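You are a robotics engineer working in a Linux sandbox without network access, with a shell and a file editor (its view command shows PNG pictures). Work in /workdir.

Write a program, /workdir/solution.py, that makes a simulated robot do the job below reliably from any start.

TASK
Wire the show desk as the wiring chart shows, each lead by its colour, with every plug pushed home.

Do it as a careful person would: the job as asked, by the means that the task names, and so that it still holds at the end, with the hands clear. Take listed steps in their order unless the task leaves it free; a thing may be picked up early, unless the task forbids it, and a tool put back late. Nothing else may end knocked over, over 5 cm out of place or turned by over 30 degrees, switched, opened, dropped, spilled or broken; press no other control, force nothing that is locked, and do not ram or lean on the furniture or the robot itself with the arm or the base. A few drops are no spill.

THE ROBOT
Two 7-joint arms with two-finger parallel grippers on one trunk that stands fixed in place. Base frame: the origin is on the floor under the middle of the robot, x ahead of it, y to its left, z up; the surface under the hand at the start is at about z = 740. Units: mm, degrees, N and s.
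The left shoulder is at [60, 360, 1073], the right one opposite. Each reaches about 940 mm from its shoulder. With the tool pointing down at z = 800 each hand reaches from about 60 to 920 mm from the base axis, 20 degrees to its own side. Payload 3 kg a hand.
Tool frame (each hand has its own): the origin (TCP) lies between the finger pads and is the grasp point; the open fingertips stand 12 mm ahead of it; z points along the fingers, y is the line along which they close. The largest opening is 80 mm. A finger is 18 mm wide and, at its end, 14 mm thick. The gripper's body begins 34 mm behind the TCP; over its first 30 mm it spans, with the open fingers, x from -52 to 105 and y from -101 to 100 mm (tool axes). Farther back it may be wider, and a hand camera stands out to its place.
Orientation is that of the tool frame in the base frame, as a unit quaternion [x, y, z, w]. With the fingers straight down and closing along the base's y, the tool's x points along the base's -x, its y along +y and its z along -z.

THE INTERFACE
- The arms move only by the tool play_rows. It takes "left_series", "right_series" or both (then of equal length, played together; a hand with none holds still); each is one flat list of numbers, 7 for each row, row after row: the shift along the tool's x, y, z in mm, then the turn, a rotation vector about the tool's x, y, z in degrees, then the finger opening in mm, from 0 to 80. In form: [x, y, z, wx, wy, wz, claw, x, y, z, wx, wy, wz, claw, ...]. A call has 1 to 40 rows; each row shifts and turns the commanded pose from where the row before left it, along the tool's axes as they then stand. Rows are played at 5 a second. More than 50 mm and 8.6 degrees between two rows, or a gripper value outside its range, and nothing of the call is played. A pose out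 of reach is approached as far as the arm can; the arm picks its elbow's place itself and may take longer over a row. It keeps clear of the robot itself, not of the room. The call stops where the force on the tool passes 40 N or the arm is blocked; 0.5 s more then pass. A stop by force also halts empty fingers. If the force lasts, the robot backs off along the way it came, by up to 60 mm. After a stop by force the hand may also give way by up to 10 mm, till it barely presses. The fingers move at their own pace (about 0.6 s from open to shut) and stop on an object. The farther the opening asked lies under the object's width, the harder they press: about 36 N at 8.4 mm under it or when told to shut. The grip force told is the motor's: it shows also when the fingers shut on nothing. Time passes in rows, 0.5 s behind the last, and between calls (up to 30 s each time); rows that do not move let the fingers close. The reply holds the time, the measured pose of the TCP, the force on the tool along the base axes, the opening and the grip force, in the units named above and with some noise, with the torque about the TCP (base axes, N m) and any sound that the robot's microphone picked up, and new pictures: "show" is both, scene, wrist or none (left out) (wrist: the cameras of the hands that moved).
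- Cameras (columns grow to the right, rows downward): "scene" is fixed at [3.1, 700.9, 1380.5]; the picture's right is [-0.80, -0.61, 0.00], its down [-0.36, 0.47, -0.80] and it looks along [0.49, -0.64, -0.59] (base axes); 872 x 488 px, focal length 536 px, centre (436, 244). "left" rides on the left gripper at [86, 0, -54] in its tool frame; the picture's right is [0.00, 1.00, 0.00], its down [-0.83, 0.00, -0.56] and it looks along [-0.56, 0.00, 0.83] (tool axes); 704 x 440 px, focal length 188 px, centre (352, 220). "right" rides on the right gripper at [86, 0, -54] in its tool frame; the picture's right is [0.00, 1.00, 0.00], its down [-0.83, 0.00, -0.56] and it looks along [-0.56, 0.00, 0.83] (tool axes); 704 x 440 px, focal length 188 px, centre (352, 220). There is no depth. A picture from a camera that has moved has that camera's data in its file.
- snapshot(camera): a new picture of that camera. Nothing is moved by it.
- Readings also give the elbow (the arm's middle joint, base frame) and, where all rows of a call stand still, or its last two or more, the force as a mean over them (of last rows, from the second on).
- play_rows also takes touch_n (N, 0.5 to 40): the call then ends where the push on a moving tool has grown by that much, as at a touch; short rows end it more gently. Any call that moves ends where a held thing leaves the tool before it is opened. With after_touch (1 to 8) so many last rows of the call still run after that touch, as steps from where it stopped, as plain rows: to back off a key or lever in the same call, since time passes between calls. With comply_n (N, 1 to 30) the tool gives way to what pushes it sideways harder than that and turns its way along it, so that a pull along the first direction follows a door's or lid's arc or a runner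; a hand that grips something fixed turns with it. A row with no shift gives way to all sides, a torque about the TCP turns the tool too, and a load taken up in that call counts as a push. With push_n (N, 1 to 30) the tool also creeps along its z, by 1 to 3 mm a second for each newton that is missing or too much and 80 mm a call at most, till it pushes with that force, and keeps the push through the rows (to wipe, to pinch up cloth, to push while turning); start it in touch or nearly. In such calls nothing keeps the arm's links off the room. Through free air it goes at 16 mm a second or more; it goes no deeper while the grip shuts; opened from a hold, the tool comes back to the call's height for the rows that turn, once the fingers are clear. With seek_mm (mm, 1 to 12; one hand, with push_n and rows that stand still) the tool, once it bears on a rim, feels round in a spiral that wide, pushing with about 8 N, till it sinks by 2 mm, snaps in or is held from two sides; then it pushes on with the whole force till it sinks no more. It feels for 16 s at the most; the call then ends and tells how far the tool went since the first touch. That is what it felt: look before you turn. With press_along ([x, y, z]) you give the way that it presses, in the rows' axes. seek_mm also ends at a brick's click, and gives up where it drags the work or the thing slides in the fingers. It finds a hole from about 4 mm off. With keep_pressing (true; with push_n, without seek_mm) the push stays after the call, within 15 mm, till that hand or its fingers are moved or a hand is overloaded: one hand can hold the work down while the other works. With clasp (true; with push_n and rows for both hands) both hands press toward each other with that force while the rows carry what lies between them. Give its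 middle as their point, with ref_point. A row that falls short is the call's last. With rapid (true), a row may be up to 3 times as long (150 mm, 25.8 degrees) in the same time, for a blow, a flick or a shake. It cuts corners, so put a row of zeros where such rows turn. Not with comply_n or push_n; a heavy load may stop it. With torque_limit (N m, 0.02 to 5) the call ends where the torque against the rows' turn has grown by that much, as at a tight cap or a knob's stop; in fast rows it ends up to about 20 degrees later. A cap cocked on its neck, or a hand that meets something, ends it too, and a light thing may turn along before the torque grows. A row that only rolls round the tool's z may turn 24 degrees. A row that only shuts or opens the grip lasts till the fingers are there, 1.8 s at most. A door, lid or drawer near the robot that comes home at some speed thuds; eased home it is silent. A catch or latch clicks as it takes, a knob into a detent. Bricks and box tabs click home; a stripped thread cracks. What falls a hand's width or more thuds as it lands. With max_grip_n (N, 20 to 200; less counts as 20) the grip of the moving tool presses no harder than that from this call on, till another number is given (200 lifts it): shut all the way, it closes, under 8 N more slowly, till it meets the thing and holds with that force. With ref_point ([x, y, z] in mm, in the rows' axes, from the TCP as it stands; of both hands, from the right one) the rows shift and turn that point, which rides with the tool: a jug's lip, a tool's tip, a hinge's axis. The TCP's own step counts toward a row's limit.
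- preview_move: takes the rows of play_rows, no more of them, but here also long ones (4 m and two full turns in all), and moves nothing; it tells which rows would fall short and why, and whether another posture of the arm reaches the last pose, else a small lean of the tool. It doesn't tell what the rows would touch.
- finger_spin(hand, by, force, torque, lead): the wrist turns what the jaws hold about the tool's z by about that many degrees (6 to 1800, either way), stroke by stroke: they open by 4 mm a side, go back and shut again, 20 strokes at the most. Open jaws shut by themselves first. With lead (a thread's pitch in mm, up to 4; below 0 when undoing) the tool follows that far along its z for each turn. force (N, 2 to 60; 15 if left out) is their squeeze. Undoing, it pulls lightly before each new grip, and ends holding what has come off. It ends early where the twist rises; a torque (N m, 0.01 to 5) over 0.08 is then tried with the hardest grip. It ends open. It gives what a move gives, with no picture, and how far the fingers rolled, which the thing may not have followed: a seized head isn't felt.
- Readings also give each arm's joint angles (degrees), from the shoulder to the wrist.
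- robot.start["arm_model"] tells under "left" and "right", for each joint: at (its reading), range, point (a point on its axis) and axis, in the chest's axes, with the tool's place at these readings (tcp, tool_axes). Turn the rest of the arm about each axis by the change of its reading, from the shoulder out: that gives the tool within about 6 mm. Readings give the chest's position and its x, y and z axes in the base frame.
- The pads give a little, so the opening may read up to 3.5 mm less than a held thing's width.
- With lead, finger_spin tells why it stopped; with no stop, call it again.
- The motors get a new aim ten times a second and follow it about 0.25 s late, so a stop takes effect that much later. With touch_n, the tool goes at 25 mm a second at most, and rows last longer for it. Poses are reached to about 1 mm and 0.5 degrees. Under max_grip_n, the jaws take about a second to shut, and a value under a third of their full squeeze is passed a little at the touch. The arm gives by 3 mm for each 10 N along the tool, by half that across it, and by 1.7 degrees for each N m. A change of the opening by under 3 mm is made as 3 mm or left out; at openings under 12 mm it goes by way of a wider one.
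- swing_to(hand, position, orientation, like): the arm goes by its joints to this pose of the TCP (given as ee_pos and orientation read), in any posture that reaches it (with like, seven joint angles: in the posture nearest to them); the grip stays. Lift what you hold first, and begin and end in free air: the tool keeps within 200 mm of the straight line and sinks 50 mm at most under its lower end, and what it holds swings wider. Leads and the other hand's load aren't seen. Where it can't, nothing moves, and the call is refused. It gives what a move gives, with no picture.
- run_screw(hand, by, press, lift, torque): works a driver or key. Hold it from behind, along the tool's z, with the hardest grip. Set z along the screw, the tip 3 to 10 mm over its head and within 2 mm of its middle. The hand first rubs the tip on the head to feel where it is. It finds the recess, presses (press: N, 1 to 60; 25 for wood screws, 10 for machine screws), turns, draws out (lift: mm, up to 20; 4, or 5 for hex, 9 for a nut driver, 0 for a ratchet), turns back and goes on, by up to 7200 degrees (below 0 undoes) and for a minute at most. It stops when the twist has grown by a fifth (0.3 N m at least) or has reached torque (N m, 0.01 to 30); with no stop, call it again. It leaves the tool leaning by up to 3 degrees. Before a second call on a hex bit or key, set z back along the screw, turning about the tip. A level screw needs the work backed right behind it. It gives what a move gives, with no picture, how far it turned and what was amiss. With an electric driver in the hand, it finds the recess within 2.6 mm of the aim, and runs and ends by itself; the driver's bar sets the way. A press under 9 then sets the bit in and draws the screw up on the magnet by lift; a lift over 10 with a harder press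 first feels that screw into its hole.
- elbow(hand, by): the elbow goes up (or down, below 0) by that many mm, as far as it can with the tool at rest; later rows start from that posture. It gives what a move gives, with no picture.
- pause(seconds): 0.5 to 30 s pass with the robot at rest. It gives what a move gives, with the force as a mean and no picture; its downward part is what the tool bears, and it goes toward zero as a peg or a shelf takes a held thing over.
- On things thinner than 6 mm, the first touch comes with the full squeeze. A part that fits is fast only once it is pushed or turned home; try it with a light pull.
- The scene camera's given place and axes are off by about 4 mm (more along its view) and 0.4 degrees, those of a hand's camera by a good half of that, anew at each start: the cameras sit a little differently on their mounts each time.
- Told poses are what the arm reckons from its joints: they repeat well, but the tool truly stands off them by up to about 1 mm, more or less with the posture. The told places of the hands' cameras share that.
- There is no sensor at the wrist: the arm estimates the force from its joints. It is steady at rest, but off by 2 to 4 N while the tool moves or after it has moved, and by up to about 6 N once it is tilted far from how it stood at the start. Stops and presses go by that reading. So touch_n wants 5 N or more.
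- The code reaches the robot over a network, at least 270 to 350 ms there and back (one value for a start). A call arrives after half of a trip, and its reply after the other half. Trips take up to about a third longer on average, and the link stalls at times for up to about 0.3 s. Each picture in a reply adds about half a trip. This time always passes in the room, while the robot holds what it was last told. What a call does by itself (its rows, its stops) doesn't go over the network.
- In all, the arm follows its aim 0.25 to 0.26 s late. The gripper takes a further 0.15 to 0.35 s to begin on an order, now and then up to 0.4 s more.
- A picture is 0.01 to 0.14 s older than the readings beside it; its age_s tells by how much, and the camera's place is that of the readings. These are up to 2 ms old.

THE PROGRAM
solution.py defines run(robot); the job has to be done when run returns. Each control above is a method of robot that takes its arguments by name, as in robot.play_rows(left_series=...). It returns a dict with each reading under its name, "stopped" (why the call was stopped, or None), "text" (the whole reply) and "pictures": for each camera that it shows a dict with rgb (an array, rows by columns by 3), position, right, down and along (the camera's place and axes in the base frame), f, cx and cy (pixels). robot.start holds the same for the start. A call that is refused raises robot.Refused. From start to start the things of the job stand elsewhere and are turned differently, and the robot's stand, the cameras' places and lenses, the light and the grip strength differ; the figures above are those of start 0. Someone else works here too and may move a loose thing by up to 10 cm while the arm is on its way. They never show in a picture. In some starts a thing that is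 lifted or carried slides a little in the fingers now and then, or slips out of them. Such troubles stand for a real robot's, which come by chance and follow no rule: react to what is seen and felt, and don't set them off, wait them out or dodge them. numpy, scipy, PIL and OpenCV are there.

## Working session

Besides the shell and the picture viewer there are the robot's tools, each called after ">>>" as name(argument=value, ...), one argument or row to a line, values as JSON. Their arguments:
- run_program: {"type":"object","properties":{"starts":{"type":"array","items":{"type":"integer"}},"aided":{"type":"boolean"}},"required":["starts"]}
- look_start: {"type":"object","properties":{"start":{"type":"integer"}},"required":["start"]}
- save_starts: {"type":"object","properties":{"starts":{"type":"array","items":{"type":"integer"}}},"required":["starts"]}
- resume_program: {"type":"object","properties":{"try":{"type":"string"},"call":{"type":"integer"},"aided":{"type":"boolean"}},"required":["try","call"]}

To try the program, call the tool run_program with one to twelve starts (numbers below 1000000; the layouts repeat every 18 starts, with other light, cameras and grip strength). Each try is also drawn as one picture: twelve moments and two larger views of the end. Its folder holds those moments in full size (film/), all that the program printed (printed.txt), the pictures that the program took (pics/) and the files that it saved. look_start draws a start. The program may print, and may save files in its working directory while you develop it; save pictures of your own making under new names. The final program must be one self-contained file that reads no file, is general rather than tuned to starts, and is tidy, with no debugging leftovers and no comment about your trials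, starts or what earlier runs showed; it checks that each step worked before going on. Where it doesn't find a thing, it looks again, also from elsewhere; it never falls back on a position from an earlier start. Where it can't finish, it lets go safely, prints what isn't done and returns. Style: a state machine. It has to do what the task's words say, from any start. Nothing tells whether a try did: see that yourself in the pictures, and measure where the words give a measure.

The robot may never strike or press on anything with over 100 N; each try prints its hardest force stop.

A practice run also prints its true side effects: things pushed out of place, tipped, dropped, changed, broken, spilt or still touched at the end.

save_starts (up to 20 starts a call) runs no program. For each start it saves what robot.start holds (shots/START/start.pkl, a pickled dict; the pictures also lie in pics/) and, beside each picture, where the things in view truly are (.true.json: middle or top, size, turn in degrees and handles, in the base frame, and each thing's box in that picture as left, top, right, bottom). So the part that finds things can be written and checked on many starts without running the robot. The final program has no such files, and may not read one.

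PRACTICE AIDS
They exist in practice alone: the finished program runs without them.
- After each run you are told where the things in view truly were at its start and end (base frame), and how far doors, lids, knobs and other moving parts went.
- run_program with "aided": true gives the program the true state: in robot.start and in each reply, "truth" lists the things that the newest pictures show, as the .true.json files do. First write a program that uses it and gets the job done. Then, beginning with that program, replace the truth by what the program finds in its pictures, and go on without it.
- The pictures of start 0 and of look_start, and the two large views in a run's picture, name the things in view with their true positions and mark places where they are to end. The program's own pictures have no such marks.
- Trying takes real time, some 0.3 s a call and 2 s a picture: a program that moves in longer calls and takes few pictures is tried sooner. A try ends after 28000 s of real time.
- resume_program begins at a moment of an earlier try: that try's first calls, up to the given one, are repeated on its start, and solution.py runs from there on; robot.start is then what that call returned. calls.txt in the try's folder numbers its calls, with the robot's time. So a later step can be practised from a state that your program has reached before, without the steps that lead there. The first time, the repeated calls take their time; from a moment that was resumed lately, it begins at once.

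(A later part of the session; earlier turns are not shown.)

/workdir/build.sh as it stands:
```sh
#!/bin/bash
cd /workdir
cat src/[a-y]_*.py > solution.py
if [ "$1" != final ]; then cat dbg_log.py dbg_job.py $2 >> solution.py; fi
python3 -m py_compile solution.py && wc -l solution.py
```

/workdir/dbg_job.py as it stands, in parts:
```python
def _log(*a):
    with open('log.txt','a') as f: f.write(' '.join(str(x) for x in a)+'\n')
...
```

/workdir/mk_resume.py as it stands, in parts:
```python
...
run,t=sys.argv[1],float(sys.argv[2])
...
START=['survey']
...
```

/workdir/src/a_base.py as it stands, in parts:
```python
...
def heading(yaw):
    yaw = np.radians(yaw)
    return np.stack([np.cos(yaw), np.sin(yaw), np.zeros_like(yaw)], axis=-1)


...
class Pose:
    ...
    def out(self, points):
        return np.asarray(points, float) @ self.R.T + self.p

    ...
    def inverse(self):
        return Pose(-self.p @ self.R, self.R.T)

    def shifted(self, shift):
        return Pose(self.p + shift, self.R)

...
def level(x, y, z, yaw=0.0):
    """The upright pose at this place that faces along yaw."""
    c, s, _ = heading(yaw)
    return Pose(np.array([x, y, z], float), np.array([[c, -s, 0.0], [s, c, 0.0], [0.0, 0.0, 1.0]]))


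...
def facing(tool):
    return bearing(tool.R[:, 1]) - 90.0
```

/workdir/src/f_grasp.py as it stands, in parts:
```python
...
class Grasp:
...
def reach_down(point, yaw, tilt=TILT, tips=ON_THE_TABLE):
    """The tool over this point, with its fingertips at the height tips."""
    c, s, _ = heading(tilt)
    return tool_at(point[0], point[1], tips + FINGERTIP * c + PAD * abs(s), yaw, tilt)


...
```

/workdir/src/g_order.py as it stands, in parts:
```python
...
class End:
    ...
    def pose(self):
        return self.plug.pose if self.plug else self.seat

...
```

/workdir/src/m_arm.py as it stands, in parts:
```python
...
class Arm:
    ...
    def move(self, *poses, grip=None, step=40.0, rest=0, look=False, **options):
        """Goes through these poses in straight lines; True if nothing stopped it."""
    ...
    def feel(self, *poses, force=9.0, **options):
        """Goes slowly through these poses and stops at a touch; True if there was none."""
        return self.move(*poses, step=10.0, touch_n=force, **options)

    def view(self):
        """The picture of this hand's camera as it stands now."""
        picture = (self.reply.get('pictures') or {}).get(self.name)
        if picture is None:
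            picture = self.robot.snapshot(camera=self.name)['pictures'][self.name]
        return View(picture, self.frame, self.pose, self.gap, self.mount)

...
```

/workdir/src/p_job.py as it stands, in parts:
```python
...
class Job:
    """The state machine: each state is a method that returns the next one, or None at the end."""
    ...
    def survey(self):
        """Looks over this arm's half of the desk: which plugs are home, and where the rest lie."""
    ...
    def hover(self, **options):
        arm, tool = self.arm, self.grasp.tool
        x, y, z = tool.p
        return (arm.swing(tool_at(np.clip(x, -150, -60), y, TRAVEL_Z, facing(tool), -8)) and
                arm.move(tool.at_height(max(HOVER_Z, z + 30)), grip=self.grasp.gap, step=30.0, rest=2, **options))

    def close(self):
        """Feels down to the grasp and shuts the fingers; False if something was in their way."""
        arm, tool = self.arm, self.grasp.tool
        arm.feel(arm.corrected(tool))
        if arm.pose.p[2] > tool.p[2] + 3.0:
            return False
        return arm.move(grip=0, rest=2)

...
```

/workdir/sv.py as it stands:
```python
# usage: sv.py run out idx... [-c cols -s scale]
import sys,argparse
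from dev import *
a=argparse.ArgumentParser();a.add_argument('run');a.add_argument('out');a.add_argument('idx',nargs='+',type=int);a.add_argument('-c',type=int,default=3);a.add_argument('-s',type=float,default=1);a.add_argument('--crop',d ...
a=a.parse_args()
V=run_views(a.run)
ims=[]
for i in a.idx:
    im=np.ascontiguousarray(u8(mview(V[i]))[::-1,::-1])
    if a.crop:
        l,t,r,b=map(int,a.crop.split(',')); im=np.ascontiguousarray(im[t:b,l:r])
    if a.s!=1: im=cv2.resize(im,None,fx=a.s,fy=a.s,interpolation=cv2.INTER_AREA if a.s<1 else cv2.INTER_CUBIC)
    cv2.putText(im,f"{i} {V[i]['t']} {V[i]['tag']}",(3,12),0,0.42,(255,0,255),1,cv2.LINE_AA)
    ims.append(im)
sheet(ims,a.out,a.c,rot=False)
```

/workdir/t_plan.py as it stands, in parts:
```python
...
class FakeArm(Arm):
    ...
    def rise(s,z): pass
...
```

>>> resume_program(
  try="010_start13",
  call=117,
  aided=true,
)

```text
start 13: the program crashed; ended at 289 s after 6 calls; force stops 0; side effects: none; picture: runs/011_start13/film.png
truly, at the start (base frame, mm): yellow lead middle [374.0, 105.0, 744.0]; yellow plug middle [503.0, 102.0, 746.0], turned -109.0 degrees; yellow plug middle [485.0, 43.0, 746.0], turned -103.0 degrees; green lead middle [356.0, 136.0, 745.0]; green plug middle [441.0, 231.0, 747.0], turned -57.0 degrees; green plug middle [479.0, 186.0, 747.0], turned -56.0 degrees; red lead middle [383.0, -40.0, 743.0]; red plug middle [513.0, -28.0, 747.0], turned -98.0 degrees; red plug middle [505.0, -88.0, 747.0], turned -98.0 degrees; orange lead middle [401.0, -348.0, 744.0]; orange plug middle [506.0, -276.0, 745.0], turned -68.0 degrees; orange plug middle [529.0, -331.0, 745.0], turned -68.0 degrees; black lead middle [400.0, -137.0, 743.0]; black plug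 middle [527.0, -156.0, 746.0], turned -112.0 degrees; black plug middle [505.0, -212.0, 746.0], turned -112.0 degrees; blue lead middle [313.0, -361.0, 743.0]
truly, at the end (base frame, mm): yellow lead middle [474.0, 120.0, 756.0]; yellow plug middle [580.0, 247.0, 772.0], turned -89.0 degrees; yellow plug middle [580.0, -10.0, 772.0], turned -91.0 degrees; green lead middle [327.0, 194.0, 759.0]; green plug middle [440.0, 239.0, 748.0], turned -97.0 degrees; green plug middle [456.0, 206.0, 748.0], turned -46.0 degrees; red lead middle [473.0, 14.0, 756.0]; red plug middle [591.0, 110.0, 772.0], turned -90.0 degrees; red plug middle [591.0, -86.0, 772.0], turned -90.0 degrees; orange lead middle [401.0, -348.0, 744.0]; orange plug middle [506.0, -276.0, 745.0], turned -68.0 degrees; orange plug middle [529.0, -331.0, 745.0], turned -68.0 degrees; black lead middle [400.0, -137.0, 743.0]; black plug middle [527.0, -156.0, 746.0], turned -112.0 degrees; black plug middle [505.0, -212.0, 746.0], turned -112.0 degrees; blue lead middle [313.0, -361.0, 743.0]
Traceback (most recent call last):
  File "solution.py", line 1435, in run
    Job(robot).run()
    ~~~~~~~~~~~~~~^^
  File "solution.py", line 1482, in _run
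    state=state(); a=self.arm; n+=1
  File "solution.py", line 1517, in _exp
    arm=self.arm; self.searches=2; self.survey(); _log('truth',_tr(self))
                                                               ~~~^^^^^^
  File "solution.py", line 1515, in _tr
    return [(t['centre'][:2],t['foot_top_z']) for t in self.arm.reply.get('truth',[]) if 'green' in t['name']]
                             ~^^^^^^^^^^^^^^
KeyError: 'foot_top_z'
```

```bash
cd /workdir && sed -i "s/if 'green' in t\['name'\]/if 'green plug' in t['name']/" exp_roll.py && python3 mk_resume.py 010_start13 278.9 exp_roll.py
```

```text
1542 solution.py
['117 278.9 s play_rows\n'] ['Rd', 'Rm', 'Yd', 'Ym'] l
```

>>> resume_program(
  try="010_start13",
  call=117,
  aided=true,
)

```text
start 13: the program ran to its end; ended at 642 s after 168 calls; force stops 1, the hardest at 40 N; side effects: none; picture: runs/012_start13/film.png
truly, at the start (base frame, mm): yellow lead middle [374.0, 105.0, 744.0]; yellow plug middle [503.0, 102.0, 746.0], turned -109.0 degrees; yellow plug middle [485.0, 43.0, 746.0], turned -103.0 degrees; green lead middle [356.0, 136.0, 745.0]; green plug middle [441.0, 231.0, 747.0], turned -57.0 degrees; green plug middle [479.0, 186.0, 747.0], turned -56.0 degrees; red lead middle [383.0, -40.0, 743.0]; red plug middle [513.0, -28.0, 747.0], turned -98.0 degrees; red plug middle [505.0, -88.0, 747.0], turned -98.0 degrees; orange lead middle [401.0, -348.0, 744.0]; orange plug middle [506.0, -276.0, 745.0], turned -68.0 degrees; orange plug middle [529.0, -331.0, 745.0], turned -68.0 degrees; black lead middle [400.0, -137.0, 743.0]; black plug middle [527.0, -156.0, 746.0], turned -112.0 degrees; black plug middle [505.0, -212.0, 746.0], turned -112.0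 degrees; blue lead middle [313.0, -361.0, 743.0]
truly, at the end (base frame, mm): yellow lead middle [474.0, 119.0, 755.0]; yellow plug middle [580.0, 247.0, 772.0], turned -89.0 degrees; yellow plug middle [580.0, -10.0, 772.0], turned -91.0 degrees; green lead middle [328.0, 234.0, 743.0]; green plug middle [450.0, 284.0, 747.0], turned -82.0 degrees; green plug middle [457.0, 212.0, 747.0], turned -83.0 degrees; red lead middle [473.0, 14.0, 756.0]; red plug middle [591.0, 110.0, 772.0], turned -90.0 degrees; red plug middle [591.0, -86.0, 772.0], turned -90.0 degrees; orange lead middle [401.0, -348.0, 744.0]; orange plug middle [506.0, -276.0, 745.0], turned -68.0 degrees; orange plug middle [529.0, -331.0, 745.0], turned -68.0 degrees; black lead middle [400.0, -137.0, 743.0]; black plug middle [527.0, -156.0, 746.0], turned -112.0 degrees; black plug middle [505.0, -212.0, 746.0], turned -112.0 degrees; blue lead middle [313.0, -361.0, 743.0]
left: ['Gm', 'Gd', 'Om', 'Od', 'Km', 'Kd', 'Bm', 'Bd']
```

```bash
cd /workdir; cut -c1-200 runs/012_start13/log.txt | sed 's/array//g'; grep -c thud runs/012_start13/log.txt
```

```text
278.9 _restore -> _exp
truth [([440.0, 239.0], [740.0, 756.0]), ([456.0, 206.0], [740.0, 756.0])]
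take [-155.5  377.6    7.9] 14 True 13.4
0 sweep 1 [([442.0, 301.0], [740.0, 756.0]), ([456.0, 206.0], [740.0, 756.0])] [(([-139.5,  344.3,    8. ]), 8), (([-153.7,  437.9,    8.6]), 24)]
take [-153.7  437.9    8.6] 24 True 13.4
1 sweep -1 [([450.0, 279.0], [740.0, 754.0]), ([456.0, 206.0], [740.0, 756.0])] [(([-139.4,  344.3,    8.3]), 8), (([-145.6,  415.9,    7.5]), 19)]
take [-145.6  415.9    7.5] 19 True 15.4
     ! 374.1 [-151.7  424.2   67.9] F [1.9, -1.5, 1.2] gap 15.4 ["stopped in row 8 (left hand): the force on the tool changed by as much as was asked; the commanded pose now lies on the row's line"]
     ! 376.1 [-151.6  424.5   67.1] F [1.0, -0.1, -1.4] gap 40.3 ['heard: thud']
2 roll 1 [([446.0, 302.0], [740.0, 754.0]), ([457.0, 212.0], [740.0, 754.0])] [(([-138.8,  350.1,    7.4]), 7), (([-150. ,  440.3,    7.5]), 12)]
take [-150.   440.3    7.5] 12 True 15.4
3 roll -1 [([451.0, 283.0], [740.0, 754.0]), ([457.0, 212.0], [740.0, 754.0])] [(([-138.8,  350.2,    7. ]), 7), (([-145.4,  420.9,    7.3]), 6)]
take [-145.4  420.9    7.3] 6 True 15.4
4 sweep 1 [([445.0, 298.0], [740.0, 754.0]), ([457.0, 212.0], [740.0, 754.0])] [(([-138.8,  350.2,    7. ]), 7), (([-150.9,  435.8,    7.1]), 9)]
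take [-150.9  435.8    7.1] 9 True 15.4
5 roll 1 [([447.0, 307.0], [740.0, 754.0]), ([457.0, 212.0], [740.0, 754.0])] [(([-138.6,  350.1,    7.6]), 7), (([-149.2,  443.8,    8. ]), 16)]
take [-149.2  443.8    8. ] 16 True 15.4
     ! 516.2 [-153.6  427.    27.4] F [-0.3, 0.1, -0.3] gap 0.0 ["stopped in row 2 (left hand): the force on the tool changed by as much as was asked; the commanded pose now lies on the row's line"]
6 drag 1 [([445.0, 293.0], [740.0, 754.0]), ([457.0, 212.0], [740.0, 754.0])] [(([-138.6,  350.5,    7.3]), 7), (([-150.7,  430.6,    7.7]), 10)]
take [-150.7  430.6    7.7] 10 True 15.4
     ! 554.8 [-154.2  431.5   27.3] F [-1.4, -0.9, 0.5] gap 7.7 ['stopped in row 2 (left hand): the force on the tool passed its limit at 40 N (the readings are from after the stop); ']
7 drag -1 [([445.0, 292.0], [740.0, 754.0]), ([457.0, 212.0], [740.0, 754.0])] [(([-138.7,  350.3,    7.1]), 7), (([-150.5,  430.2,    7.1]), 9)]
take [-150.5  430.2    7.1] 9 True 15.4
8 sweep -1 [([446.0, 288.0], [740.0, 754.0]), ([457.0, 212.0], [740.0, 754.0])] [(([-138.4,  350.5,    7.1]), 7), (([-149.3,  425.9,    7.2]), 10)]
take [-149.3  425.9    7.2] 10 True 15.4
9 roll -1 [([450.0, 284.0], [740.0, 754.0]), ([457.0, 212.0], [740.0, 754.0])] [(([-138.5,  350.2,    7.2]), 7), (([-146.2,  422.1,    7.1]), 7)]
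641.6 _exp -> None
END ['Gm', 'Gd', 'Om', 'Od', 'Km', 'Kd', 'Bm', 'Bd']
1
```

```bash
cd /workdir && cat > exp_roll.py <<'E'
def _tr(self):
    return [(t['centre'][:2],t['foot_top_z'][1],t['yaw']) for t in self.arm.reply.get('truth',[]) if 'green plug' in t['name']]
def _exp(self):
    arm=self.arm; self.searches=2; self.survey(); _log('truth',_tr(self))
    G=[e for e in self.ends if e.colour=='green']
    def take():
        e=self.end=max(G,key=lambda e:e.pose.p[1]); pl=e.plug
        self.grasp=Grasp(reach_down(pl.pose.out([-3,0,0]),pl.pose.yaw),24.0)
        self.hover(); ok=self.close(); _log('take',pl.pose.p,round(pl.pose.yaw),ok,arm.gap)
        self.held=arm.pose.inverse()@level(*pl.pose.p[:2],8,facing(arm.pose))
    spot=level(-150,430,8,10)
    for k,(back,d) in enumerate([(45,9),(45,9),(45,-9),(45,-9),(45,-12),(60,12),(60,-12),(38,12),(38,-12)]):
        take(); tool=spot@self.held.inverse()
        arm.move(arm.aim.shifted([0,0,10]),tool.shifted([0,0,10]),step=20.)
        arm.feel(tool); side=heading(spot.yaw+90)
        arm.move(grip=24,rest=3); arm.move(tool.shifted([0,0,28]),step=10.)
        t0=reach_down(spot.out([-back,-d/4,0]),spot.yaw,0,2.2)
        arm.move(t0.shifted([0,0,20]),grip=0,rest=4)
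        arm.move(t0,step=5.,rest=2); _log(' press',arm.pose.p[2]-12,arm.reply['left_force'])
        arm.move(t0.shifted(side*d),step=2.,look=True); _log(' rolled',arm.pose.p-t0.p,arm.reply['left_force'],_tr(self)); arm.view()
        arm.rise(90); self.searches=2; self.survey(); _log(k,back,d,_tr(self))
    return None
Job.exp=_exp; START[0]='exp'
E
python3 mk_resume.py 010_start13 278.9 exp_roll.py
```

```text
1536 solution.py
['117 278.9 s play_rows\n'] ['Rd', 'Rm', 'Yd', 'Ym'] l
```

>>> resume_program(
  try="010_start13",
  call=117,
  aided=true,
)

```text
start 13: the program ran to its end; ended at 642 s after 173 calls; force stops 0; side effects: none; picture: runs/013_start13/film.png
truly, at the start (base frame, mm): yellow lead middle [374.0, 105.0, 744.0]; yellow plug middle [503.0, 102.0, 746.0], turned -109.0 degrees; yellow plug middle [485.0, 43.0, 746.0], turned -103.0 degrees; green lead middle [356.0, 136.0, 745.0]; green plug middle [441.0, 231.0, 747.0], turned -57.0 degrees; green plug middle [479.0, 186.0, 747.0], turned -56.0 degrees; red lead middle [383.0, -40.0, 743.0]; red plug middle [513.0, -28.0, 747.0], turned -98.0 degrees; red plug middle [505.0, -88.0, 747.0], turned -98.0 degrees; orange lead middle [401.0, -348.0, 744.0]; orange plug middle [506.0, -276.0, 745.0], turned -68.0 degrees; orange plug middle [529.0, -331.0, 745.0], turned -68.0 degrees; black lead middle [400.0, -137.0, 743.0]; black plug middle [527.0, -156.0, 746.0], turned -112.0 degrees; black plug middle [505.0, -212.0, 746.0], turned -112.0 degrees; blue lead middle [313.0, -361.0, 743.0]
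truly, at the end (base frame, mm): yellow lead middle [474.0, 120.0, 756.0]; yellow plug middle [580.0, 247.0, 772.0], turned -89.0 degrees; yellow plug middle [580.0, -10.0, 772.0], turned -91.0 degrees; green lead middle [328.0, 217.0, 746.0]; green plug middle [450.0, 270.0, 747.0], turned -85.0 degrees; green plug middle [456.0, 206.0, 748.0], turned -76.0 degrees; red lead middle [473.0, 14.0, 756.0]; red plug middle [591.0, 110.0, 772.0], turned -90.0 degrees; red plug middle [591.0, -86.0, 772.0], turned -90.0 degrees; orange lead middle [401.0, -348.0, 744.0]; orange plug middle [506.0, -276.0, 745.0], turned -68.0 degrees; orange plug middle [529.0, -331.0, 745.0], turned -68.0 degrees; black lead middle [400.0, -137.0, 743.0]; black plug middle [527.0, -156.0, 746.0], turned -112.0 degrees; black plug middle [505.0, -212.0, 746.0], turned -112.0 degrees; blue lead middle [313.0, -361.0, 743.0]
left: ['Gm', 'Gd', 'Om', 'Od', 'Km', 'Kd', 'Bm', 'Bd']
```

```bash
cd /workdir; cut -c1-170 runs/013_start13/log.txt | sed 's/array//g; s/\.0//g'
```

```text
278.9 _restore -> _exp
truth [([440, 239], 756, -97), ([456, 206], 756, -46)]
take [-155.5  377.1    8.3] 15 True 13.4
 press 3.7999999999999545 [-2.6, 0.8, 6.3]
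 rolled [-1.3  8.1  1.6] [-0.1, -3.1, 5.5] [([444, 298], 767, -164), ([456, 206], 756, -28)]
0 45 9 [([444, 301], 756, -88), ([456, 206], 756, -50)]
take [-152.   438.     8.8] 24 True 13.4
 press 3.8999999999999773 [-1.6, -0.2, 5.5]
 rolled [-1.2  7.6  1.6] [-1.4, -5.6, 7.6] [([444, 297], 768, -169), ([456, 206], 756, -55)]
1 45 9 [([444, 300], 756, -84), ([456, 206], 756, -57)]
take [-151.7  438.5    8. ] 21 True 13.4
 press 3.8999999999999773 [-0.4, -0.3, 7.4]
 rolled [ 1.9 -8.5  1.6] [0, 4.5, 6.4] [([443, 288], 769, -154), ([456, 206], 756, -47)]
2 45 -9 [([446, 286], 756, -88), ([456, 206], 756, -58)]
take [-150.2  424.2    7.9] 21 True 13.4
 press 4 [-1.3, 1.4, 3.9]
 rolled [ 2.1 -7.7  1.5] [-1.5, 5.6, 7.2] [([445, 289], 768, -154), ([456, 206], 756, -41)]
3 45 -9 [([447, 288], 756, -86), ([456, 206], 756, -54)]
take [-148.5  425.7    7.8] 22 True 13.4
 press 3.8999999999999773 [-2.8, -2.5, 4.9]
 rolled [  2.1 -10.4   1.7] [-2.7, 3.5, 7.6] [([445, 287], 768, -154), ([456, 206], 756, -58)]
4 45 -12 [([447, 285], 756, -88), ([456, 206], 756, -60)]
take [-148.6  422.2    8.2] 19 True 13.4
 press 4 [-2.2, 1.2, 6.6]
 rolled [-2.  10.3  1.6] [-1.7, -5.4, 7.2] [([444, 297], 764, -173), ([456, 206], 756, -54)]
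5 60 12 [([444, 300], 756, -88), ([456, 206], 756, -59)]
take [-152.   437.5    8.2] 16 True 13.4
 press 3.7000000000000455 [-1.6, 0, 6.8]
 rolled [  1.9 -11.3   1.6] [-1.6, 0.7, 5.6] [([443, 291], 764, -152), ([456, 206], 756, -52)]
6 60 -12 [([445, 290], 756, -88), ([456, 206], 756, -58)]
take [-151.2  427.4    8. ] 22 True 13.4
 press 4 [-2.8, -0.2, 9]
 rolled [-1.3 10.3  1.7] [-1.3, -6.2, 6.1] [([442, 300], 773, -172), ([456, 206], 756, -51)]
7 38 12 [([443, 305], 756, -96), ([456, 206], 756, -58)]
take [-152.7  443.2    8.2] 21 True 13.4
 press 3.7000000000000455 [-1.8, -1.4, 7.7]
 rolled [  2.5 -11.4   1.6] [-0.9, 3.6, 6.8] [([448, 276], 769, -71), ([456, 206], 756, -83)]
8 38 -12 [([450, 270], 754, -85), ([456, 206], 756, -76)]
641.2 _exp -> None
END ['Gm', 'Gd', 'Om', 'Od', 'Km', 'Kd', 'Bm', 'Bd']
```

```bash
cd /workdir && python3 sv.py 013_start13 v/a.png 3 7 11 15 19 23 27 31 35 -c 5 -s 2 --crop 280,20,430,240
```

```text
(no output)
```

View /workdir/v/a.png

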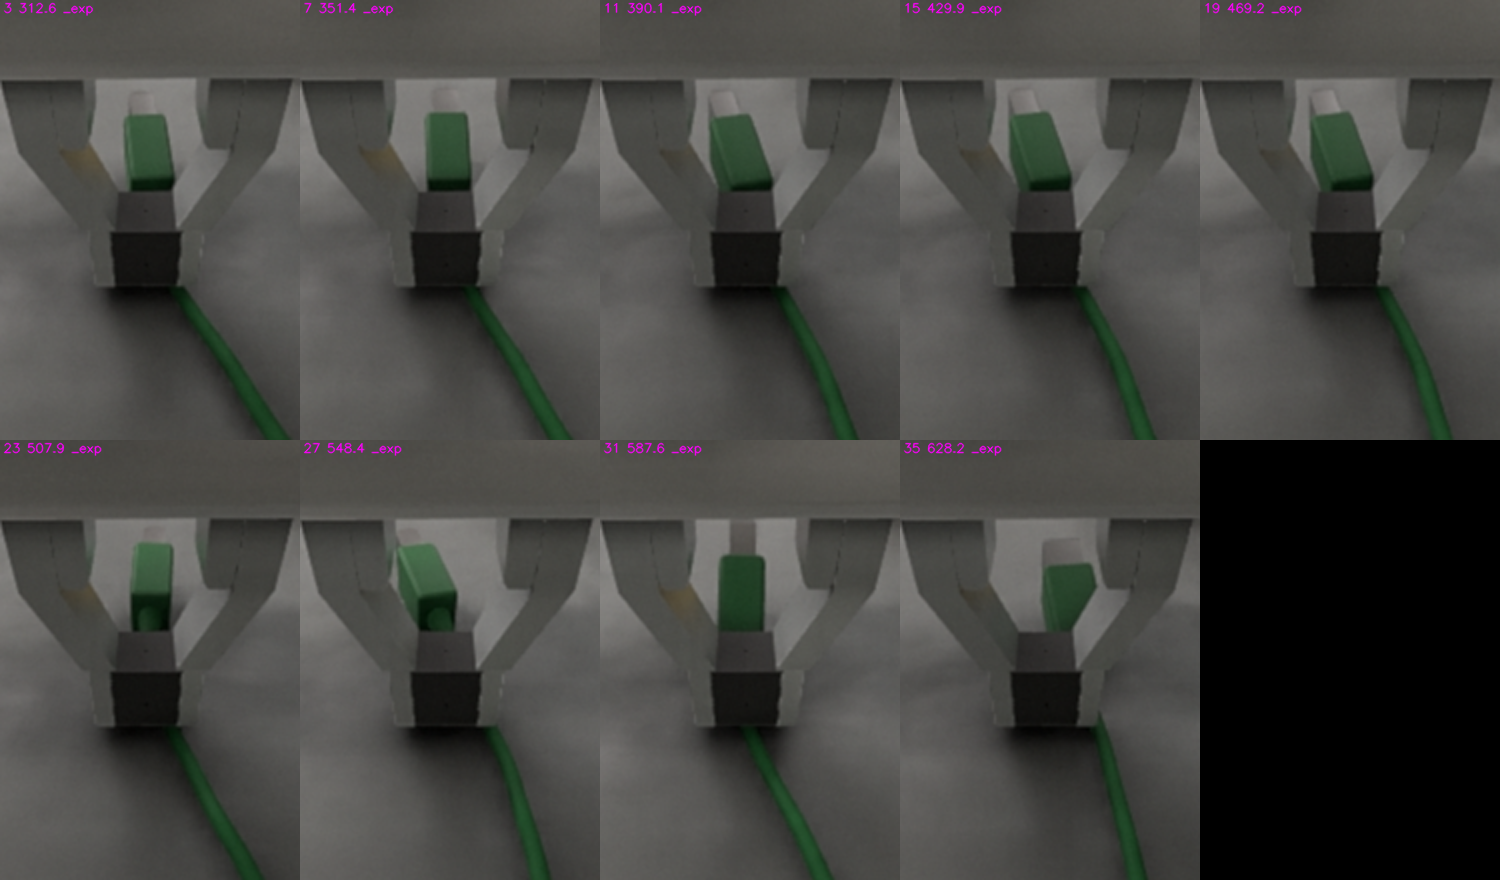

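```bash
cd /workdir && ls && wc -l src/* && cat build.sh && cat src/a_base.py src/b_view.py
```

```text
__pycache__
build.sh
cm.py
dbg_job.py
dbg_log.py
dev.py
exp_elbow.py
exp_roll.py
kin.py
lay.py
layouts.pkl
lg.sh
lg2.sh
lib0.py
mk_resume.py
mont.py
old
picks.py
pics
runs
shots
solution.py
src
start0
sv.py
t1.py
t10.py
t11.py
t12.py
t2.py
t3.py
t4.py
t5.py
t6.py
t7.py
t8.py
t9.py
t_blk.py
t_drag.py
t_elb.py
t_lay.py
t_m.py
t_plan.py
t_reg.py
t_tl.py
t_tr.py
t_tugs.py
util.py
v
  133 src/a_base.py
  123 src/b_view.py
  139 src/c_desk.py
  164 src/d_plug.py
  148 src/e_cords.py
  173 src/f_grasp.py
  126 src/g_order.py
  117 src/m_arm.py
  312 src/p_job.py
 1435 total
#!/bin/bash
cd /workdir
cat src/[a-y]_*.py > solution.py
if [ "$1" != final ]; then cat dbg_log.py dbg_job.py $2 >> solution.py; fi
python3 -m py_compile solution.py && wc -l solution.py
"""Wire the show desk as its chart shows.

The program finds the row of devices, reads the chart and measures the sockets.  Then it looks
over the leads, chooses the next plug so that no cord comes to lie on one that is still loose, and
pushes it home, till the pictures show every plug in its socket.

Lengths are in mm and angles in degrees.  Poses are in the desk frame: its origin lies on the table
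at the middle of the devices' fronts, with x into the panels, y to the left and z up.
"""
import itertools
from dataclasses import dataclass, field
from functools import cached_property

import cv2
import numpy as np
from scipy import ndimage
from scipy.optimize import least_squares
from scipy.spatial.transform import Rotation
from scipy.special import expit

TABLE_HEIGHT = 740.0
DEVICE_HEIGHT, SOCKET_HEIGHT = 60.0, 32.0
MIXER_PORTS, DEVICE_PORTS = 8, 6

BODY, BOOT = 28.0, 10.0             # lengths of a plug's body and of its strain relief
CORD_RADIUS, CORD_LENGTH = 2.2, 400.0


@dataclass(frozen=True)
class Kind:
    """A lead's colour (hue; None for black) and the shape of its plugs."""
    hue: float
    width: float
    height: float
    tip: float
    round: bool


KINDS = {
    'yellow': Kind(46.0, 21.0, 12.0, 9.0, False),
    'green': Kind(135.0, 16.0, 14.0, 13.0, False),
    'red': Kind(2.0, 15.0, 15.0, 30.0, True),
    'orange': Kind(25.0, 17.0, 11.0, 9.0, False),
    'black': Kind(None, 13.0, 13.0, 10.0, True),
    'blue': Kind(218.0, 21.0, 12.0, 9.0, False),
}
COLOURS = list(KINDS)


# ---------------------------------------------------------------------------------- geometry

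def turn(axes, *angles):
    return Rotation.from_euler(axes, [angles], degrees=True).as_matrix()[0]


def heading(yaw):
    yaw = np.radians(yaw)
    return np.stack([np.cos(yaw), np.sin(yaw), np.zeros_like(yaw)], axis=-1)


def bearing(vector):
    return np.degrees(np.arctan2(vector[1], vector[0]))


def wrap(angle, period=360.0):
    return (angle + period / 2) % period - period / 2


def box(xs, ys, zs):
    """All points with these x, y and z values."""
    return np.stack(np.meshgrid(xs, ys, zs, indexing='ij'), axis=-1).reshape(-1, 3).astype(float)


def outside(x, y, back, front, half_width):
    """How far points lie outside a rectangle along the x axis; below 0 within it."""
    along, across = np.maximum(back - x, x - front), np.abs(y) - half_width
    return np.hypot(np.maximum(along, 0), np.maximum(across, 0)) + np.minimum(np.maximum(along, across), 0)


@dataclass(eq=False)
class Pose:
    """A place and the axes that go with it."""
    p: np.ndarray
    R: np.ndarray

    def out(self, points):
        return np.asarray(points, float) @ self.R.T + self.p

    def into(self, points):
        return (np.asarray(points, float) - self.p) @ self.R

    def __matmul__(self, other):
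        return Pose(self.out(other.p), self.R @ other.R)

    def inverse(self):
        return Pose(-self.p @ self.R, self.R.T)

    def shifted(self, shift):
        return Pose(self.p + shift, self.R)

    def at_height(self, z):
        return Pose(np.array([self.p[0], self.p[1], z]), self.R)

    def nudged(self, change):
        """Shifted by change[:3] and turned by change[3:], both along its own axes."""
        change = np.asarray(change, float)
        return self @ Pose(change[:3], Rotation.from_rotvec(change[3:], degrees=True).as_matrix())

    @property
    def yaw(self):
        return bearing(self.R[:, 0])

    @property
    def pitch(self):
        """How far the x axis points upward."""
        return np.degrees(np.arcsin(np.clip(self.R[2, 0], -1, 1)))


def level(x, y, z, yaw=0.0):
    """The upright pose at this place that faces along yaw."""
    c, s, _ = heading(yaw)
    return Pose(np.array([x, y, z], float), np.array([[c, -s, 0.0], [s, c, 0.0], [0.0, 0.0, 1.0]]))


def tool_at(x, y, z, yaw=0.0, tilt=0.0):
    """Fingers down, camera behind them, facing along yaw; tilt swings the fingers forward."""
    c, s, _ = heading(tilt)
    return level(x, y, z, yaw) @ Pose(np.zeros(3), np.array([[-c, 0.0, s], [0.0, 1.0, 0.0], [-s, 0.0, -c]]))


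def facing(tool):
    return bearing(tool.R[:, 1]) - 90.0


# ---------------------------------------------------------------------------------- pictures

HUE_BANDS = {                       # lowest hue, highest hue, least chroma against the grey level
    'yellow': (36, 66, 0.30), 'green': (75, 170, 0.15), 'red': (-20, 13, 0.25),
    'orange': (13, 36, 0.40), 'blue': (195, 245, 0.22),
}


def pixel_values(image, pixels, beyond=0.0):
    """The image's values at these (column, row) places, between pixels too."""
    if image.ndim == 3:
        return np.stack([pixel_values(image[..., k], pixels, beyond) for k in range(3)], axis=-1)
    return ndimage.map_coordinates(image, [pixels[..., 1], pixels[..., 0]], np.float32, 1, cval=beyond)


def disc(size):
    return cv2.getStructuringElement(cv2.MORPH_ELLIPSE, (size, size))


class Paint:
    """Which pixels of a picture have which lead's colour, once its greys are made neutral."""

    def __init__(self, rgb, usable, span):
        """span: a width in pixels that no black thing of interest fills."""
        grey = rgb.mean(axis=2)
        plain = usable & (grey > 0.8 * np.median(grey[usable])) & (np.ptp(rgb, axis=2) < 0.3 * grey)
        white = np.median(rgb[plain if plain.sum() > 200 else usable], axis=0)
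        self.rgb = cv2.GaussianBlur((rgb / np.maximum(white, 1)).astype(np.float32), (0, 0), 0.6)
        self.grey = self.rgb.mean(axis=2)
        hue = cv2.cvtColor(self.rgb, cv2.COLOR_RGB2HSV)[..., 0]
        spread = np.ptp(self.rgb, axis=2)
        chroma = spread / np.clip(self.grey * 1.4, 0.5, 1.0)
        self.masks = {colour: ((hue - low) % 360 < high - low) & (chroma > least) & usable
                      for colour, (low, high, least) in HUE_BANDS.items()}
        self.hued = np.any(list(self.masks.values()), axis=0)
        ground = cv2.morphologyEx(np.minimum(self.grey, 1.15), cv2.MORPH_CLOSE, disc(int(span) | 1))
        self.masks['black'] = (self.grey < 0.6 * ground) & (spread < 0.13) & usable & ~self.hued
        self._strengths = {'black': -np.log(self.grey + 0.1) / 0.8}

    def foreign(self, colour):
        return self.hued & ~self.masks[colour]

    def strength(self, colour):
        """An image that is about 1 on this colour and 0 on the greys around it."""
        if colour not in self._strengths:
            mix = np.cos(np.radians(KINDS[colour].hue - np.array([0, 120, 240])))
            tint = self.rgb @ mix.astype(np.float32) / np.sqrt(self.grey + 0.05)
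            tint[self.foreign(colour)] = 0
            own = self.masks[colour]
            self._strengths[colour] = np.clip(tint / (np.median(tint[own]) if own.any() else 1.0), -0.2, 1.0)
        return self._strengths[colour]


class View:
    """A hand camera's picture, with the camera's pose corrected for the error of its mount."""

    def __init__(self, picture, frame, tool, gap, mount):
        self.rgb = np.asarray(picture['rgb'])[..., :3].astype(np.float32)
        self.grey = self.rgb.mean(axis=2)
        u, _, v = np.linalg.svd(np.column_stack([picture[k] for k in ('right', 'down', 'along')]))
        self.told = frame.inverse() @ Pose(np.asarray(picture['position'], float), u @ v)
        self.camera = self.told.nudged(mount)
        self.f = float(picture['f'])
        self.centre = np.array([picture['cx'], picture['cy']]) - 0.5
        self.tool, self.gap = tool, gap
        self.open = self._past_gripper()

    @cached_property
    def paint(self):
        return Paint(self.rgb, self.open, np.clip(45 * self.f / self.camera.p[2], 25, 75))

    def project(self, points, camera=None):
        q = (camera or self.camera).into(points)
        return self.centre + self.f * q[..., :2] / np.maximum(q[..., 2:], 1e-3)

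    def on_panel(self, pixel):
        """The point of the devices' fronts that shows at this pixel."""
        ray = self.camera.R @ [*(pixel - self.centre) / self.f, 1.0]
        return self.camera.p - ray * self.camera.p[0] / ray[0]

    def sample(self, image, points, beyond=0.0):
        return pixel_values(image, self.project(points), beyond)

    def sees(self, points):
        return self.sample(self.open, points) > 0.99

    def outline(self, points):
        """The convex outline of these points in the picture."""
        return cv2.convexHull(self.project(points).astype(np.float32))[:, 0]

    def stencil(self, *solids):
        """The pixels that these convex solids cover."""
        mask = np.zeros(self.grey.shape, np.uint8)
        for solid in solids:
            corners = np.clip(self.outline(solid), -4000, 4000)
            cv2.fillConvexPoly(mask, np.round(corners * 16).astype(np.int32), 1, shift=4)
        return mask.astype(bool)

    def _past_gripper(self):
        solids = [box([-25, 25], [-110, 110], [-60, -32])]
        for side in (-1, 1):
            inner = self.gap / 2 - 3
            pad = box([-12, 12], side * (inner + np.array([0, 20])), [-13, 15])
            root = box([-14, 14], side * (inner + np.array([6, 36])), [-40, -24])
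            solids += [pad, np.vstack([pad[pad[:, 2] < 0], root])]
        return ~self.stencil(*(self.tool.out(solid) for solid in solids))


def colour_share(views, colour, points, covered=0.0):
    """For each point, the share of the views that show this colour there.

    Another lead's colour, which may lie over it, counts as the share covered.
    """
    own = seen = 0.0
    for view in views:
        pixels = view.project(points)
        own = own + pixel_values(view.paint.masks[colour], pixels)
        if covered:
            own = own + covered * pixel_values(view.paint.foreign(colour), pixels)
        seen = seen + pixel_values(view.open, pixels)
    return own / np.maximum(seen, 1.0)
```

```bash
cd /workdir && cat src/p_job.py
```

```text
# ---------------------------------------------------------------------------------- the job

MAX_TRIES = 14                      # for each plug


class Job:
    """The state machine: each state is a method that returns the next one, or None at the end."""

    def __init__(self, robot):
        self.robot = robot
        self.arms = [Arm(robot, name) for name in ('left', 'right')]
        self.arm = None             # the arm that is out over the desk
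        self.chart = None
        self.ends = []
        self.cords = {}             # what each arm's last survey showed
        self.fresh = set()          # the arms whose survey is newer than the last handling
        self.searches = 0           # surveys in a row that missed a plug
        self.planner = None
        self.end = self.grasp = None
        self.held = None            # the pose of the held plug in the tool's frame
        self.pushes = 0

    def run(self):
        state = self.find_desk
        while state:
            try:
                state = state()
            except self.robot.Refused as refusal:
                print(f'A move was refused: {refusal}')
                state = {self.finish: None, self.give_up: self.finish}.get(state, self.give_up)
        if not self.ends:
            print('Not done: no lead is plugged in.')
        for end in self.ends:
            if not end.home:
                print(f'Not done: the {end.colour} plug is not home in the {end.name}.')

    def use(self, arm):
        """Makes room for this arm."""
        if arm is not self.arm:
            self.arms[self.arms.index(arm) - 1].park()
            self.arm = arm
        return arm

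    # ------------------------------------------------------------------ the desk and its chart

    def find_desk(self):
        row = find_row([arm.view() for arm in self.arms])
        for x in (420.0, 560.0):
            row = row or find_row([arm.look(tool_at(x, 220.0 * arm.side, 340.0)) for arm in self.arms])
        if row is None:
            print('The devices were not found.')
            return None
        for arm in self.arms:
            arm.shift_frame(row)
        return self.find_chart

    def find_chart(self):
        for x, y, z, tilt in ((-90, 20, 340, 42), (-130, 60, 310, 40), (-130, -20, 380, 30), (-70, -40, 300, 45)):
            self.chart = read_chart(self.use(self.arms[y < 0]).look(tool_at(x, y, z, tilt=tilt)))
            if self.chart:
                return self.find_sockets
        print('The chart could not be read.')
        return self.finish

    def find_sockets(self):
        left, right = self.arms
        views = {left: [], right: []}
        for shift in (0, 25, -25):
            found = {}
            for arm in (left, right):
                self.use(arm).swing(tool_at(-110, 0, 210, tilt=10))
                for y, yaw in ((20, 0), (110, 28), (130, -28), (245, -12), (340, 6), (310, 24)):
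                    x, aside, _ = -105 * heading(yaw * arm.side)
                    spot = tool_at(x, arm.side * y + aside + shift, 105, arm.side * yaw, 22)
                    views[arm].append(arm.look(spot))
                arm.move(tool_at(-100, arm.pose.p[1], SURVEY_Z))
                found[arm] = measure_sockets(views[arm])
            if all(found.values()) and self.assign_sockets({arm: found[arm][2] for arm in found}):
                for arm, (mount, origin, _) in found.items():
                    arm.mount = mount
                    arm.shift_frame(origin)
                return self.survey
        print('The sockets were not found.')
        return self.finish

    def assign_sockets(self, found):
        """Makes the ends from the sockets that each arm saw; False unless they are all there."""
        left, right = self.arms
        ys = [*found[left], *(y for y in found[right] if y < found[left][-1] - 15)]
        if len(ys) != MIXER_PORTS + DEVICE_PORTS:
            return False
        first = int(np.argmin([np.ptp(np.diff(ys[k:k + MIXER_PORTS])) for k in range(DEVICE_PORTS + 1)]))
        mixer, devices = ys[first:first + MIXER_PORTS], ys[:first] + ys[first + MIXER_PORTS:]
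        if np.ptp(np.diff(mixer)) > 8:
            return False
        for colour, (on_mixer, on_device) in self.chart.items():
            arm = left if on_device < first else right
            pair = []
            for name, y in (('mixer', mixer[on_mixer]), ('device', devices[on_device])):
                own = min(found[arm], key=lambda other: abs(other - y))
                pair.append(End(colour, name, arm, own if abs(own - y) < 8 else y))
            pair[0].partner, pair[1].partner = pair[1], pair[0]
            self.ends += pair
        return True

    # ------------------------------------------------------------------ looking and choosing

    def survey(self):
        """Looks over this arm's half of the desk: which plugs are home, and where the rest lie."""
        arm = self.arm
        dx, dy = ((0, 0), (-30, 60), (-15, -60))[self.searches % 3]
        spots = [tool_at(x + dx, (y + dy) * arm.side, SURVEY_Z, tilt=-18) for x, y in ((-45, 70), (-150, 215), (-45, 360))]
        if arm.off_by(spots[0])[0] > arm.off_by(spots[-1])[0]:
            spots.reverse()
        arm.rise(CARRY_Z + 15)
        views = [arm.look(spot) for spot in spots]
        area = Area(arm.side)
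        self.cords[arm] = Cords(views, area)
        ends = [end for end in self.ends if end.arm is arm]
        for end in ends:
            self.check_socket(views, end)
        for colour in COLOURS:
            empty = sorted((end for end in ends if end.colour == colour and not end.plug), key=lambda end: end.y)
            plugs = [plug for plug in find_plugs(views, colour, area) if not self.is_shadow(plug)] if empty else []
            plugs = sorted(plugs[:len(empty)], key=lambda plug: plug.pose.p[1])
            if 0 < len(plugs) < len(empty):
                empty = [min(empty, key=lambda end: abs(end.y - plugs[0].pose.p[1]))]
            for end, plug in zip(empty, plugs):
                end.plug = plug
        self.cords[arm].drop_shadows([end.plug for end in self.ends if end.plug and end.colour == 'black'])
        if self.searches < 2 and any(not end.plug and end.tries < MAX_TRIES for end in ends):
            self.searches += 1
            return self.survey
        for end in ends:
            if not end.plug and end.partner.plug:
                end.plug = self.cords[arm].far_end(end.partner.plug)
        self.searches = 0
        self.fresh.add(arm)
        return self.choose

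    def is_shadow(self, plug):
        """Whether what looks like a black plug lies where a coloured one leaves no room for it."""
        return plug.colour == 'black' and plug.pose.p[2] < 12 and any(
            over_plug(end.plug, plug.pose.p) < 5
            for end in self.ends if end.plug and end.colour != 'black' and not end.in_socket)

    @staticmethod
    def check_socket(views, end):
        """Notes whether this end's socket has its plug in it, and whether that is home."""
        end.plug = None
        if end.tries:
            plug = fit_plug(views, end.colour, end.seat, IN_SOCKET)
            clear = plug.match > 0.7
            if body_share(views, plug) > 0.5 and (clear or end.home):
                end.plug = plug if clear else Plug(end.colour, end.seat)
        end.home = end.home and end.plug is not None and end.plug.pose.p[0] > end.seat.p[0] - 2.0

    def choose(self):
        todo = [end for end in self.ends if not end.home and end.tries < MAX_TRIES]
        stale = [arm for arm in self.arms if arm not in (self.cords if todo else self.fresh)]
        if stale:
            self.use(stale[0])
            return self.survey
        if not todo:
            return self.finish
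        self.planner = Planner(self.ends, [end for end in todo if end.plug], self.cords)
        for end in self.planner.ranking(self.arm):
            if end.arm not in self.fresh:
                self.use(end.arm)
                return self.survey
            grasp = self.planner.grasps[end]
            if grasp is None or end.missed:
                grasp = plan_tug(end, self.cords[end.arm], self.planner.solids(end)) or grasp
            if grasp:
                self.use(end.arm)
                self.end, self.grasp = end, grasp
                end.tries += 1
                self.fresh.clear()
                return self.tug if grasp.path else self.pick
        for end in todo:
            end.tries += MAX_TRIES // 3
        self.fresh.clear()
        self.use(todo[0].arm)
        return self.survey

    # ------------------------------------------------------------------ handling

    def hover(self, **options):
        arm, tool = self.arm, self.grasp.tool
        x, y, z = tool.p
        return (arm.swing(tool_at(np.clip(x, -150, -60), y, TRAVEL_Z, facing(tool), -8)) and
                arm.move(tool.at_height(max(HOVER_Z, z + 30)), grip=self.grasp.gap, step=30.0, rest=2, **options))

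    def close(self):
        """Feels down to the grasp and shuts the fingers; False if something was in their way."""
        arm, tool = self.arm, self.grasp.tool
        arm.feel(arm.corrected(tool))
        if arm.pose.p[2] > tool.p[2] + 3.0:
            return False
        return arm.move(grip=0, rest=2)

    def tug(self):
        arm, end, path = self.arm, self.end, self.grasp.path
        end.missed, end.tugged = False, np.vstack([end.tugged, self.grasp.tool.p])
        if self.hover() and self.close() and 1.0 < arm.gap < 4 * CORD_RADIUS:
            arm.feel(arm.aim.shifted([0, 0, 7.0]), *path, path[-1].shifted([0, 0, -5.0]))
        return self.let_go

    def pick(self):
        arm, end, plug = self.arm, self.end, self.end.plug
        if not self.hover(look=True):
            return self.survey
        seen = fit_plug([arm.view()], plug.colour, plug.pose, UNDER_HAND)
        end.doubted = not end.doubted and (seen.match < 0.5 or np.linalg.norm(seen.pose.p - plug.pose.p) > 3.5)
        if end.doubted:
            return self.survey
        end.missed = not self.close() or abs(arm.gap - (plug.kind.width - 1.1)) > 1.2
        if end.missed:
            return self.let_go
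        ahead = (plug.pose.p - arm.pose.p) @ heading(plug.pose.yaw)
        fingers = level(*arm.pose.p[:2], plug.pose.p[2], facing(arm.pose))
        self.held = arm.pose.inverse() @ fingers.nudged([ahead, 0, 0, 0, -plug.pose.pitch, 0])
        self.pushes = 0
        return self.push if end.in_socket else self.lift

    def holding(self):
        return self.arm.gap > KINDS[self.end.colour].width - 4

    def see_held(self):
        """Updates where the plug sits in the fingers; False unless it could go in like that."""
        arm, colour = self.arm, self.end.colour
        view = arm.view()
        pads = [arm.pose.out(box([-PAD - 1, PAD + 1], side * np.array([0, FINGER]) + side * arm.gap / 2, [-11, 13]))
                for side in (-1, 1)]
        view.open = ~view.stencil(*pads) if colour == 'black' else np.ones_like(view.open)
        plug = fit_plug([view], colour, arm.pose @ self.held, IN_HAND, 8.0)
        clear = plug.match > 0.6
        if clear:
            self.held = arm.pose.inverse() @ plug.pose
        home = self.tool_for(0.0)
        return self.holding() and (clear or not self.pushes) and -5 < -home.pitch < 24 and hand_room(home, arm.gap) > 1

    def tool_for(self, standoff):
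        """The tool's pose that holds the plug square before its socket, this far from home."""
        return self.end.seat.shifted([-standoff, 0, 0]) @ self.held.inverse()

    def standoff(self):
        return self.end.seat.p[0] - (self.arm.pose @ self.held).p[0]

    def lift(self):
        arm = self.arm
        arm.move(arm.aim.shifted(-8 * heading(facing(arm.aim))).at_height(CARRY_Z), step=15.0)
        return self.carry if self.holding() else self.let_go

    def carry(self):
        """Takes the plug to before its socket and looks at it there, with the bare table behind it."""
        there = self.arm.move(tool_at(-110, self.end.y, CARRY_Z + 5, tilt=-25), step=20.0, look=True)
        return self.line_up if there and self.see_held() and self.pushes < 3 else self.lay_down

    def line_up(self):
        arm, tip = self.arm, KINDS[self.end.colour].tip
        before = self.tool_for(tip + 6)
        if not (arm.move(before.at_height(CARRY_Z), step=20.0) and arm.feel(before, force=12.0) and self.holding()):
            return self.lay_down
        arm.move(arm.corrected(self.tool_for(tip + 3)), rest=1)
        return self.push

    def push(self):
        arm, end, tip = self.arm, self.end, KINDS[self.end.colour].tip
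        self.pushes += 1
        arm.play([[0.0] * 7] * 10, arm.aim, push_n=30, seek_mm=2 + 2 * self.pushes, press_along=arm.pose.R[0].tolist())
        snapped = 'snap' in arm.reply['text']
        if not snapped and self.holding() and self.standoff() < tip - 3:
            arm.feel(arm.aim.shifted([self.standoff() + 7, 0, 0]), force=35.0)
            snapped = 'snap' in arm.reply['text']
        end.home = self.standoff() < (4.0 if snapped else 1.0)
        if end.home or not self.holding():
            return self.let_go
        arm.move(arm.aim.shifted([self.standoff() - tip - 6, 0, 0]), step=8.0)
        return self.lift

    def lay_down(self):
        arm = self.arm
        if self.holding():
            tool = self.planner.free_spot(self.end, arm.pose.p) @ self.held.inverse()
            arm.rise(CARRY_Z)
            arm.move(tool.at_height(CARRY_Z), step=20.0)
            arm.feel(tool.shifted([0, 0, 1.5]))
        return self.let_go

    def let_go(self):
        arm = self.arm
        if arm.grip == 0:
            arm.move(grip=max(arm.gap + 6, CORD_GAP), rest=2)
        arm.rise(CARRY_Z + 15)
        return self.survey

    def give_up(self):
        if self.arm and self.arm.grip == 0:
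            self.lay_down()
            self.let_go()
        return self.finish

    def finish(self):
        for arm in self.arms:
            arm.park()
        return None


def run(robot):
    Job(robot).run()
```

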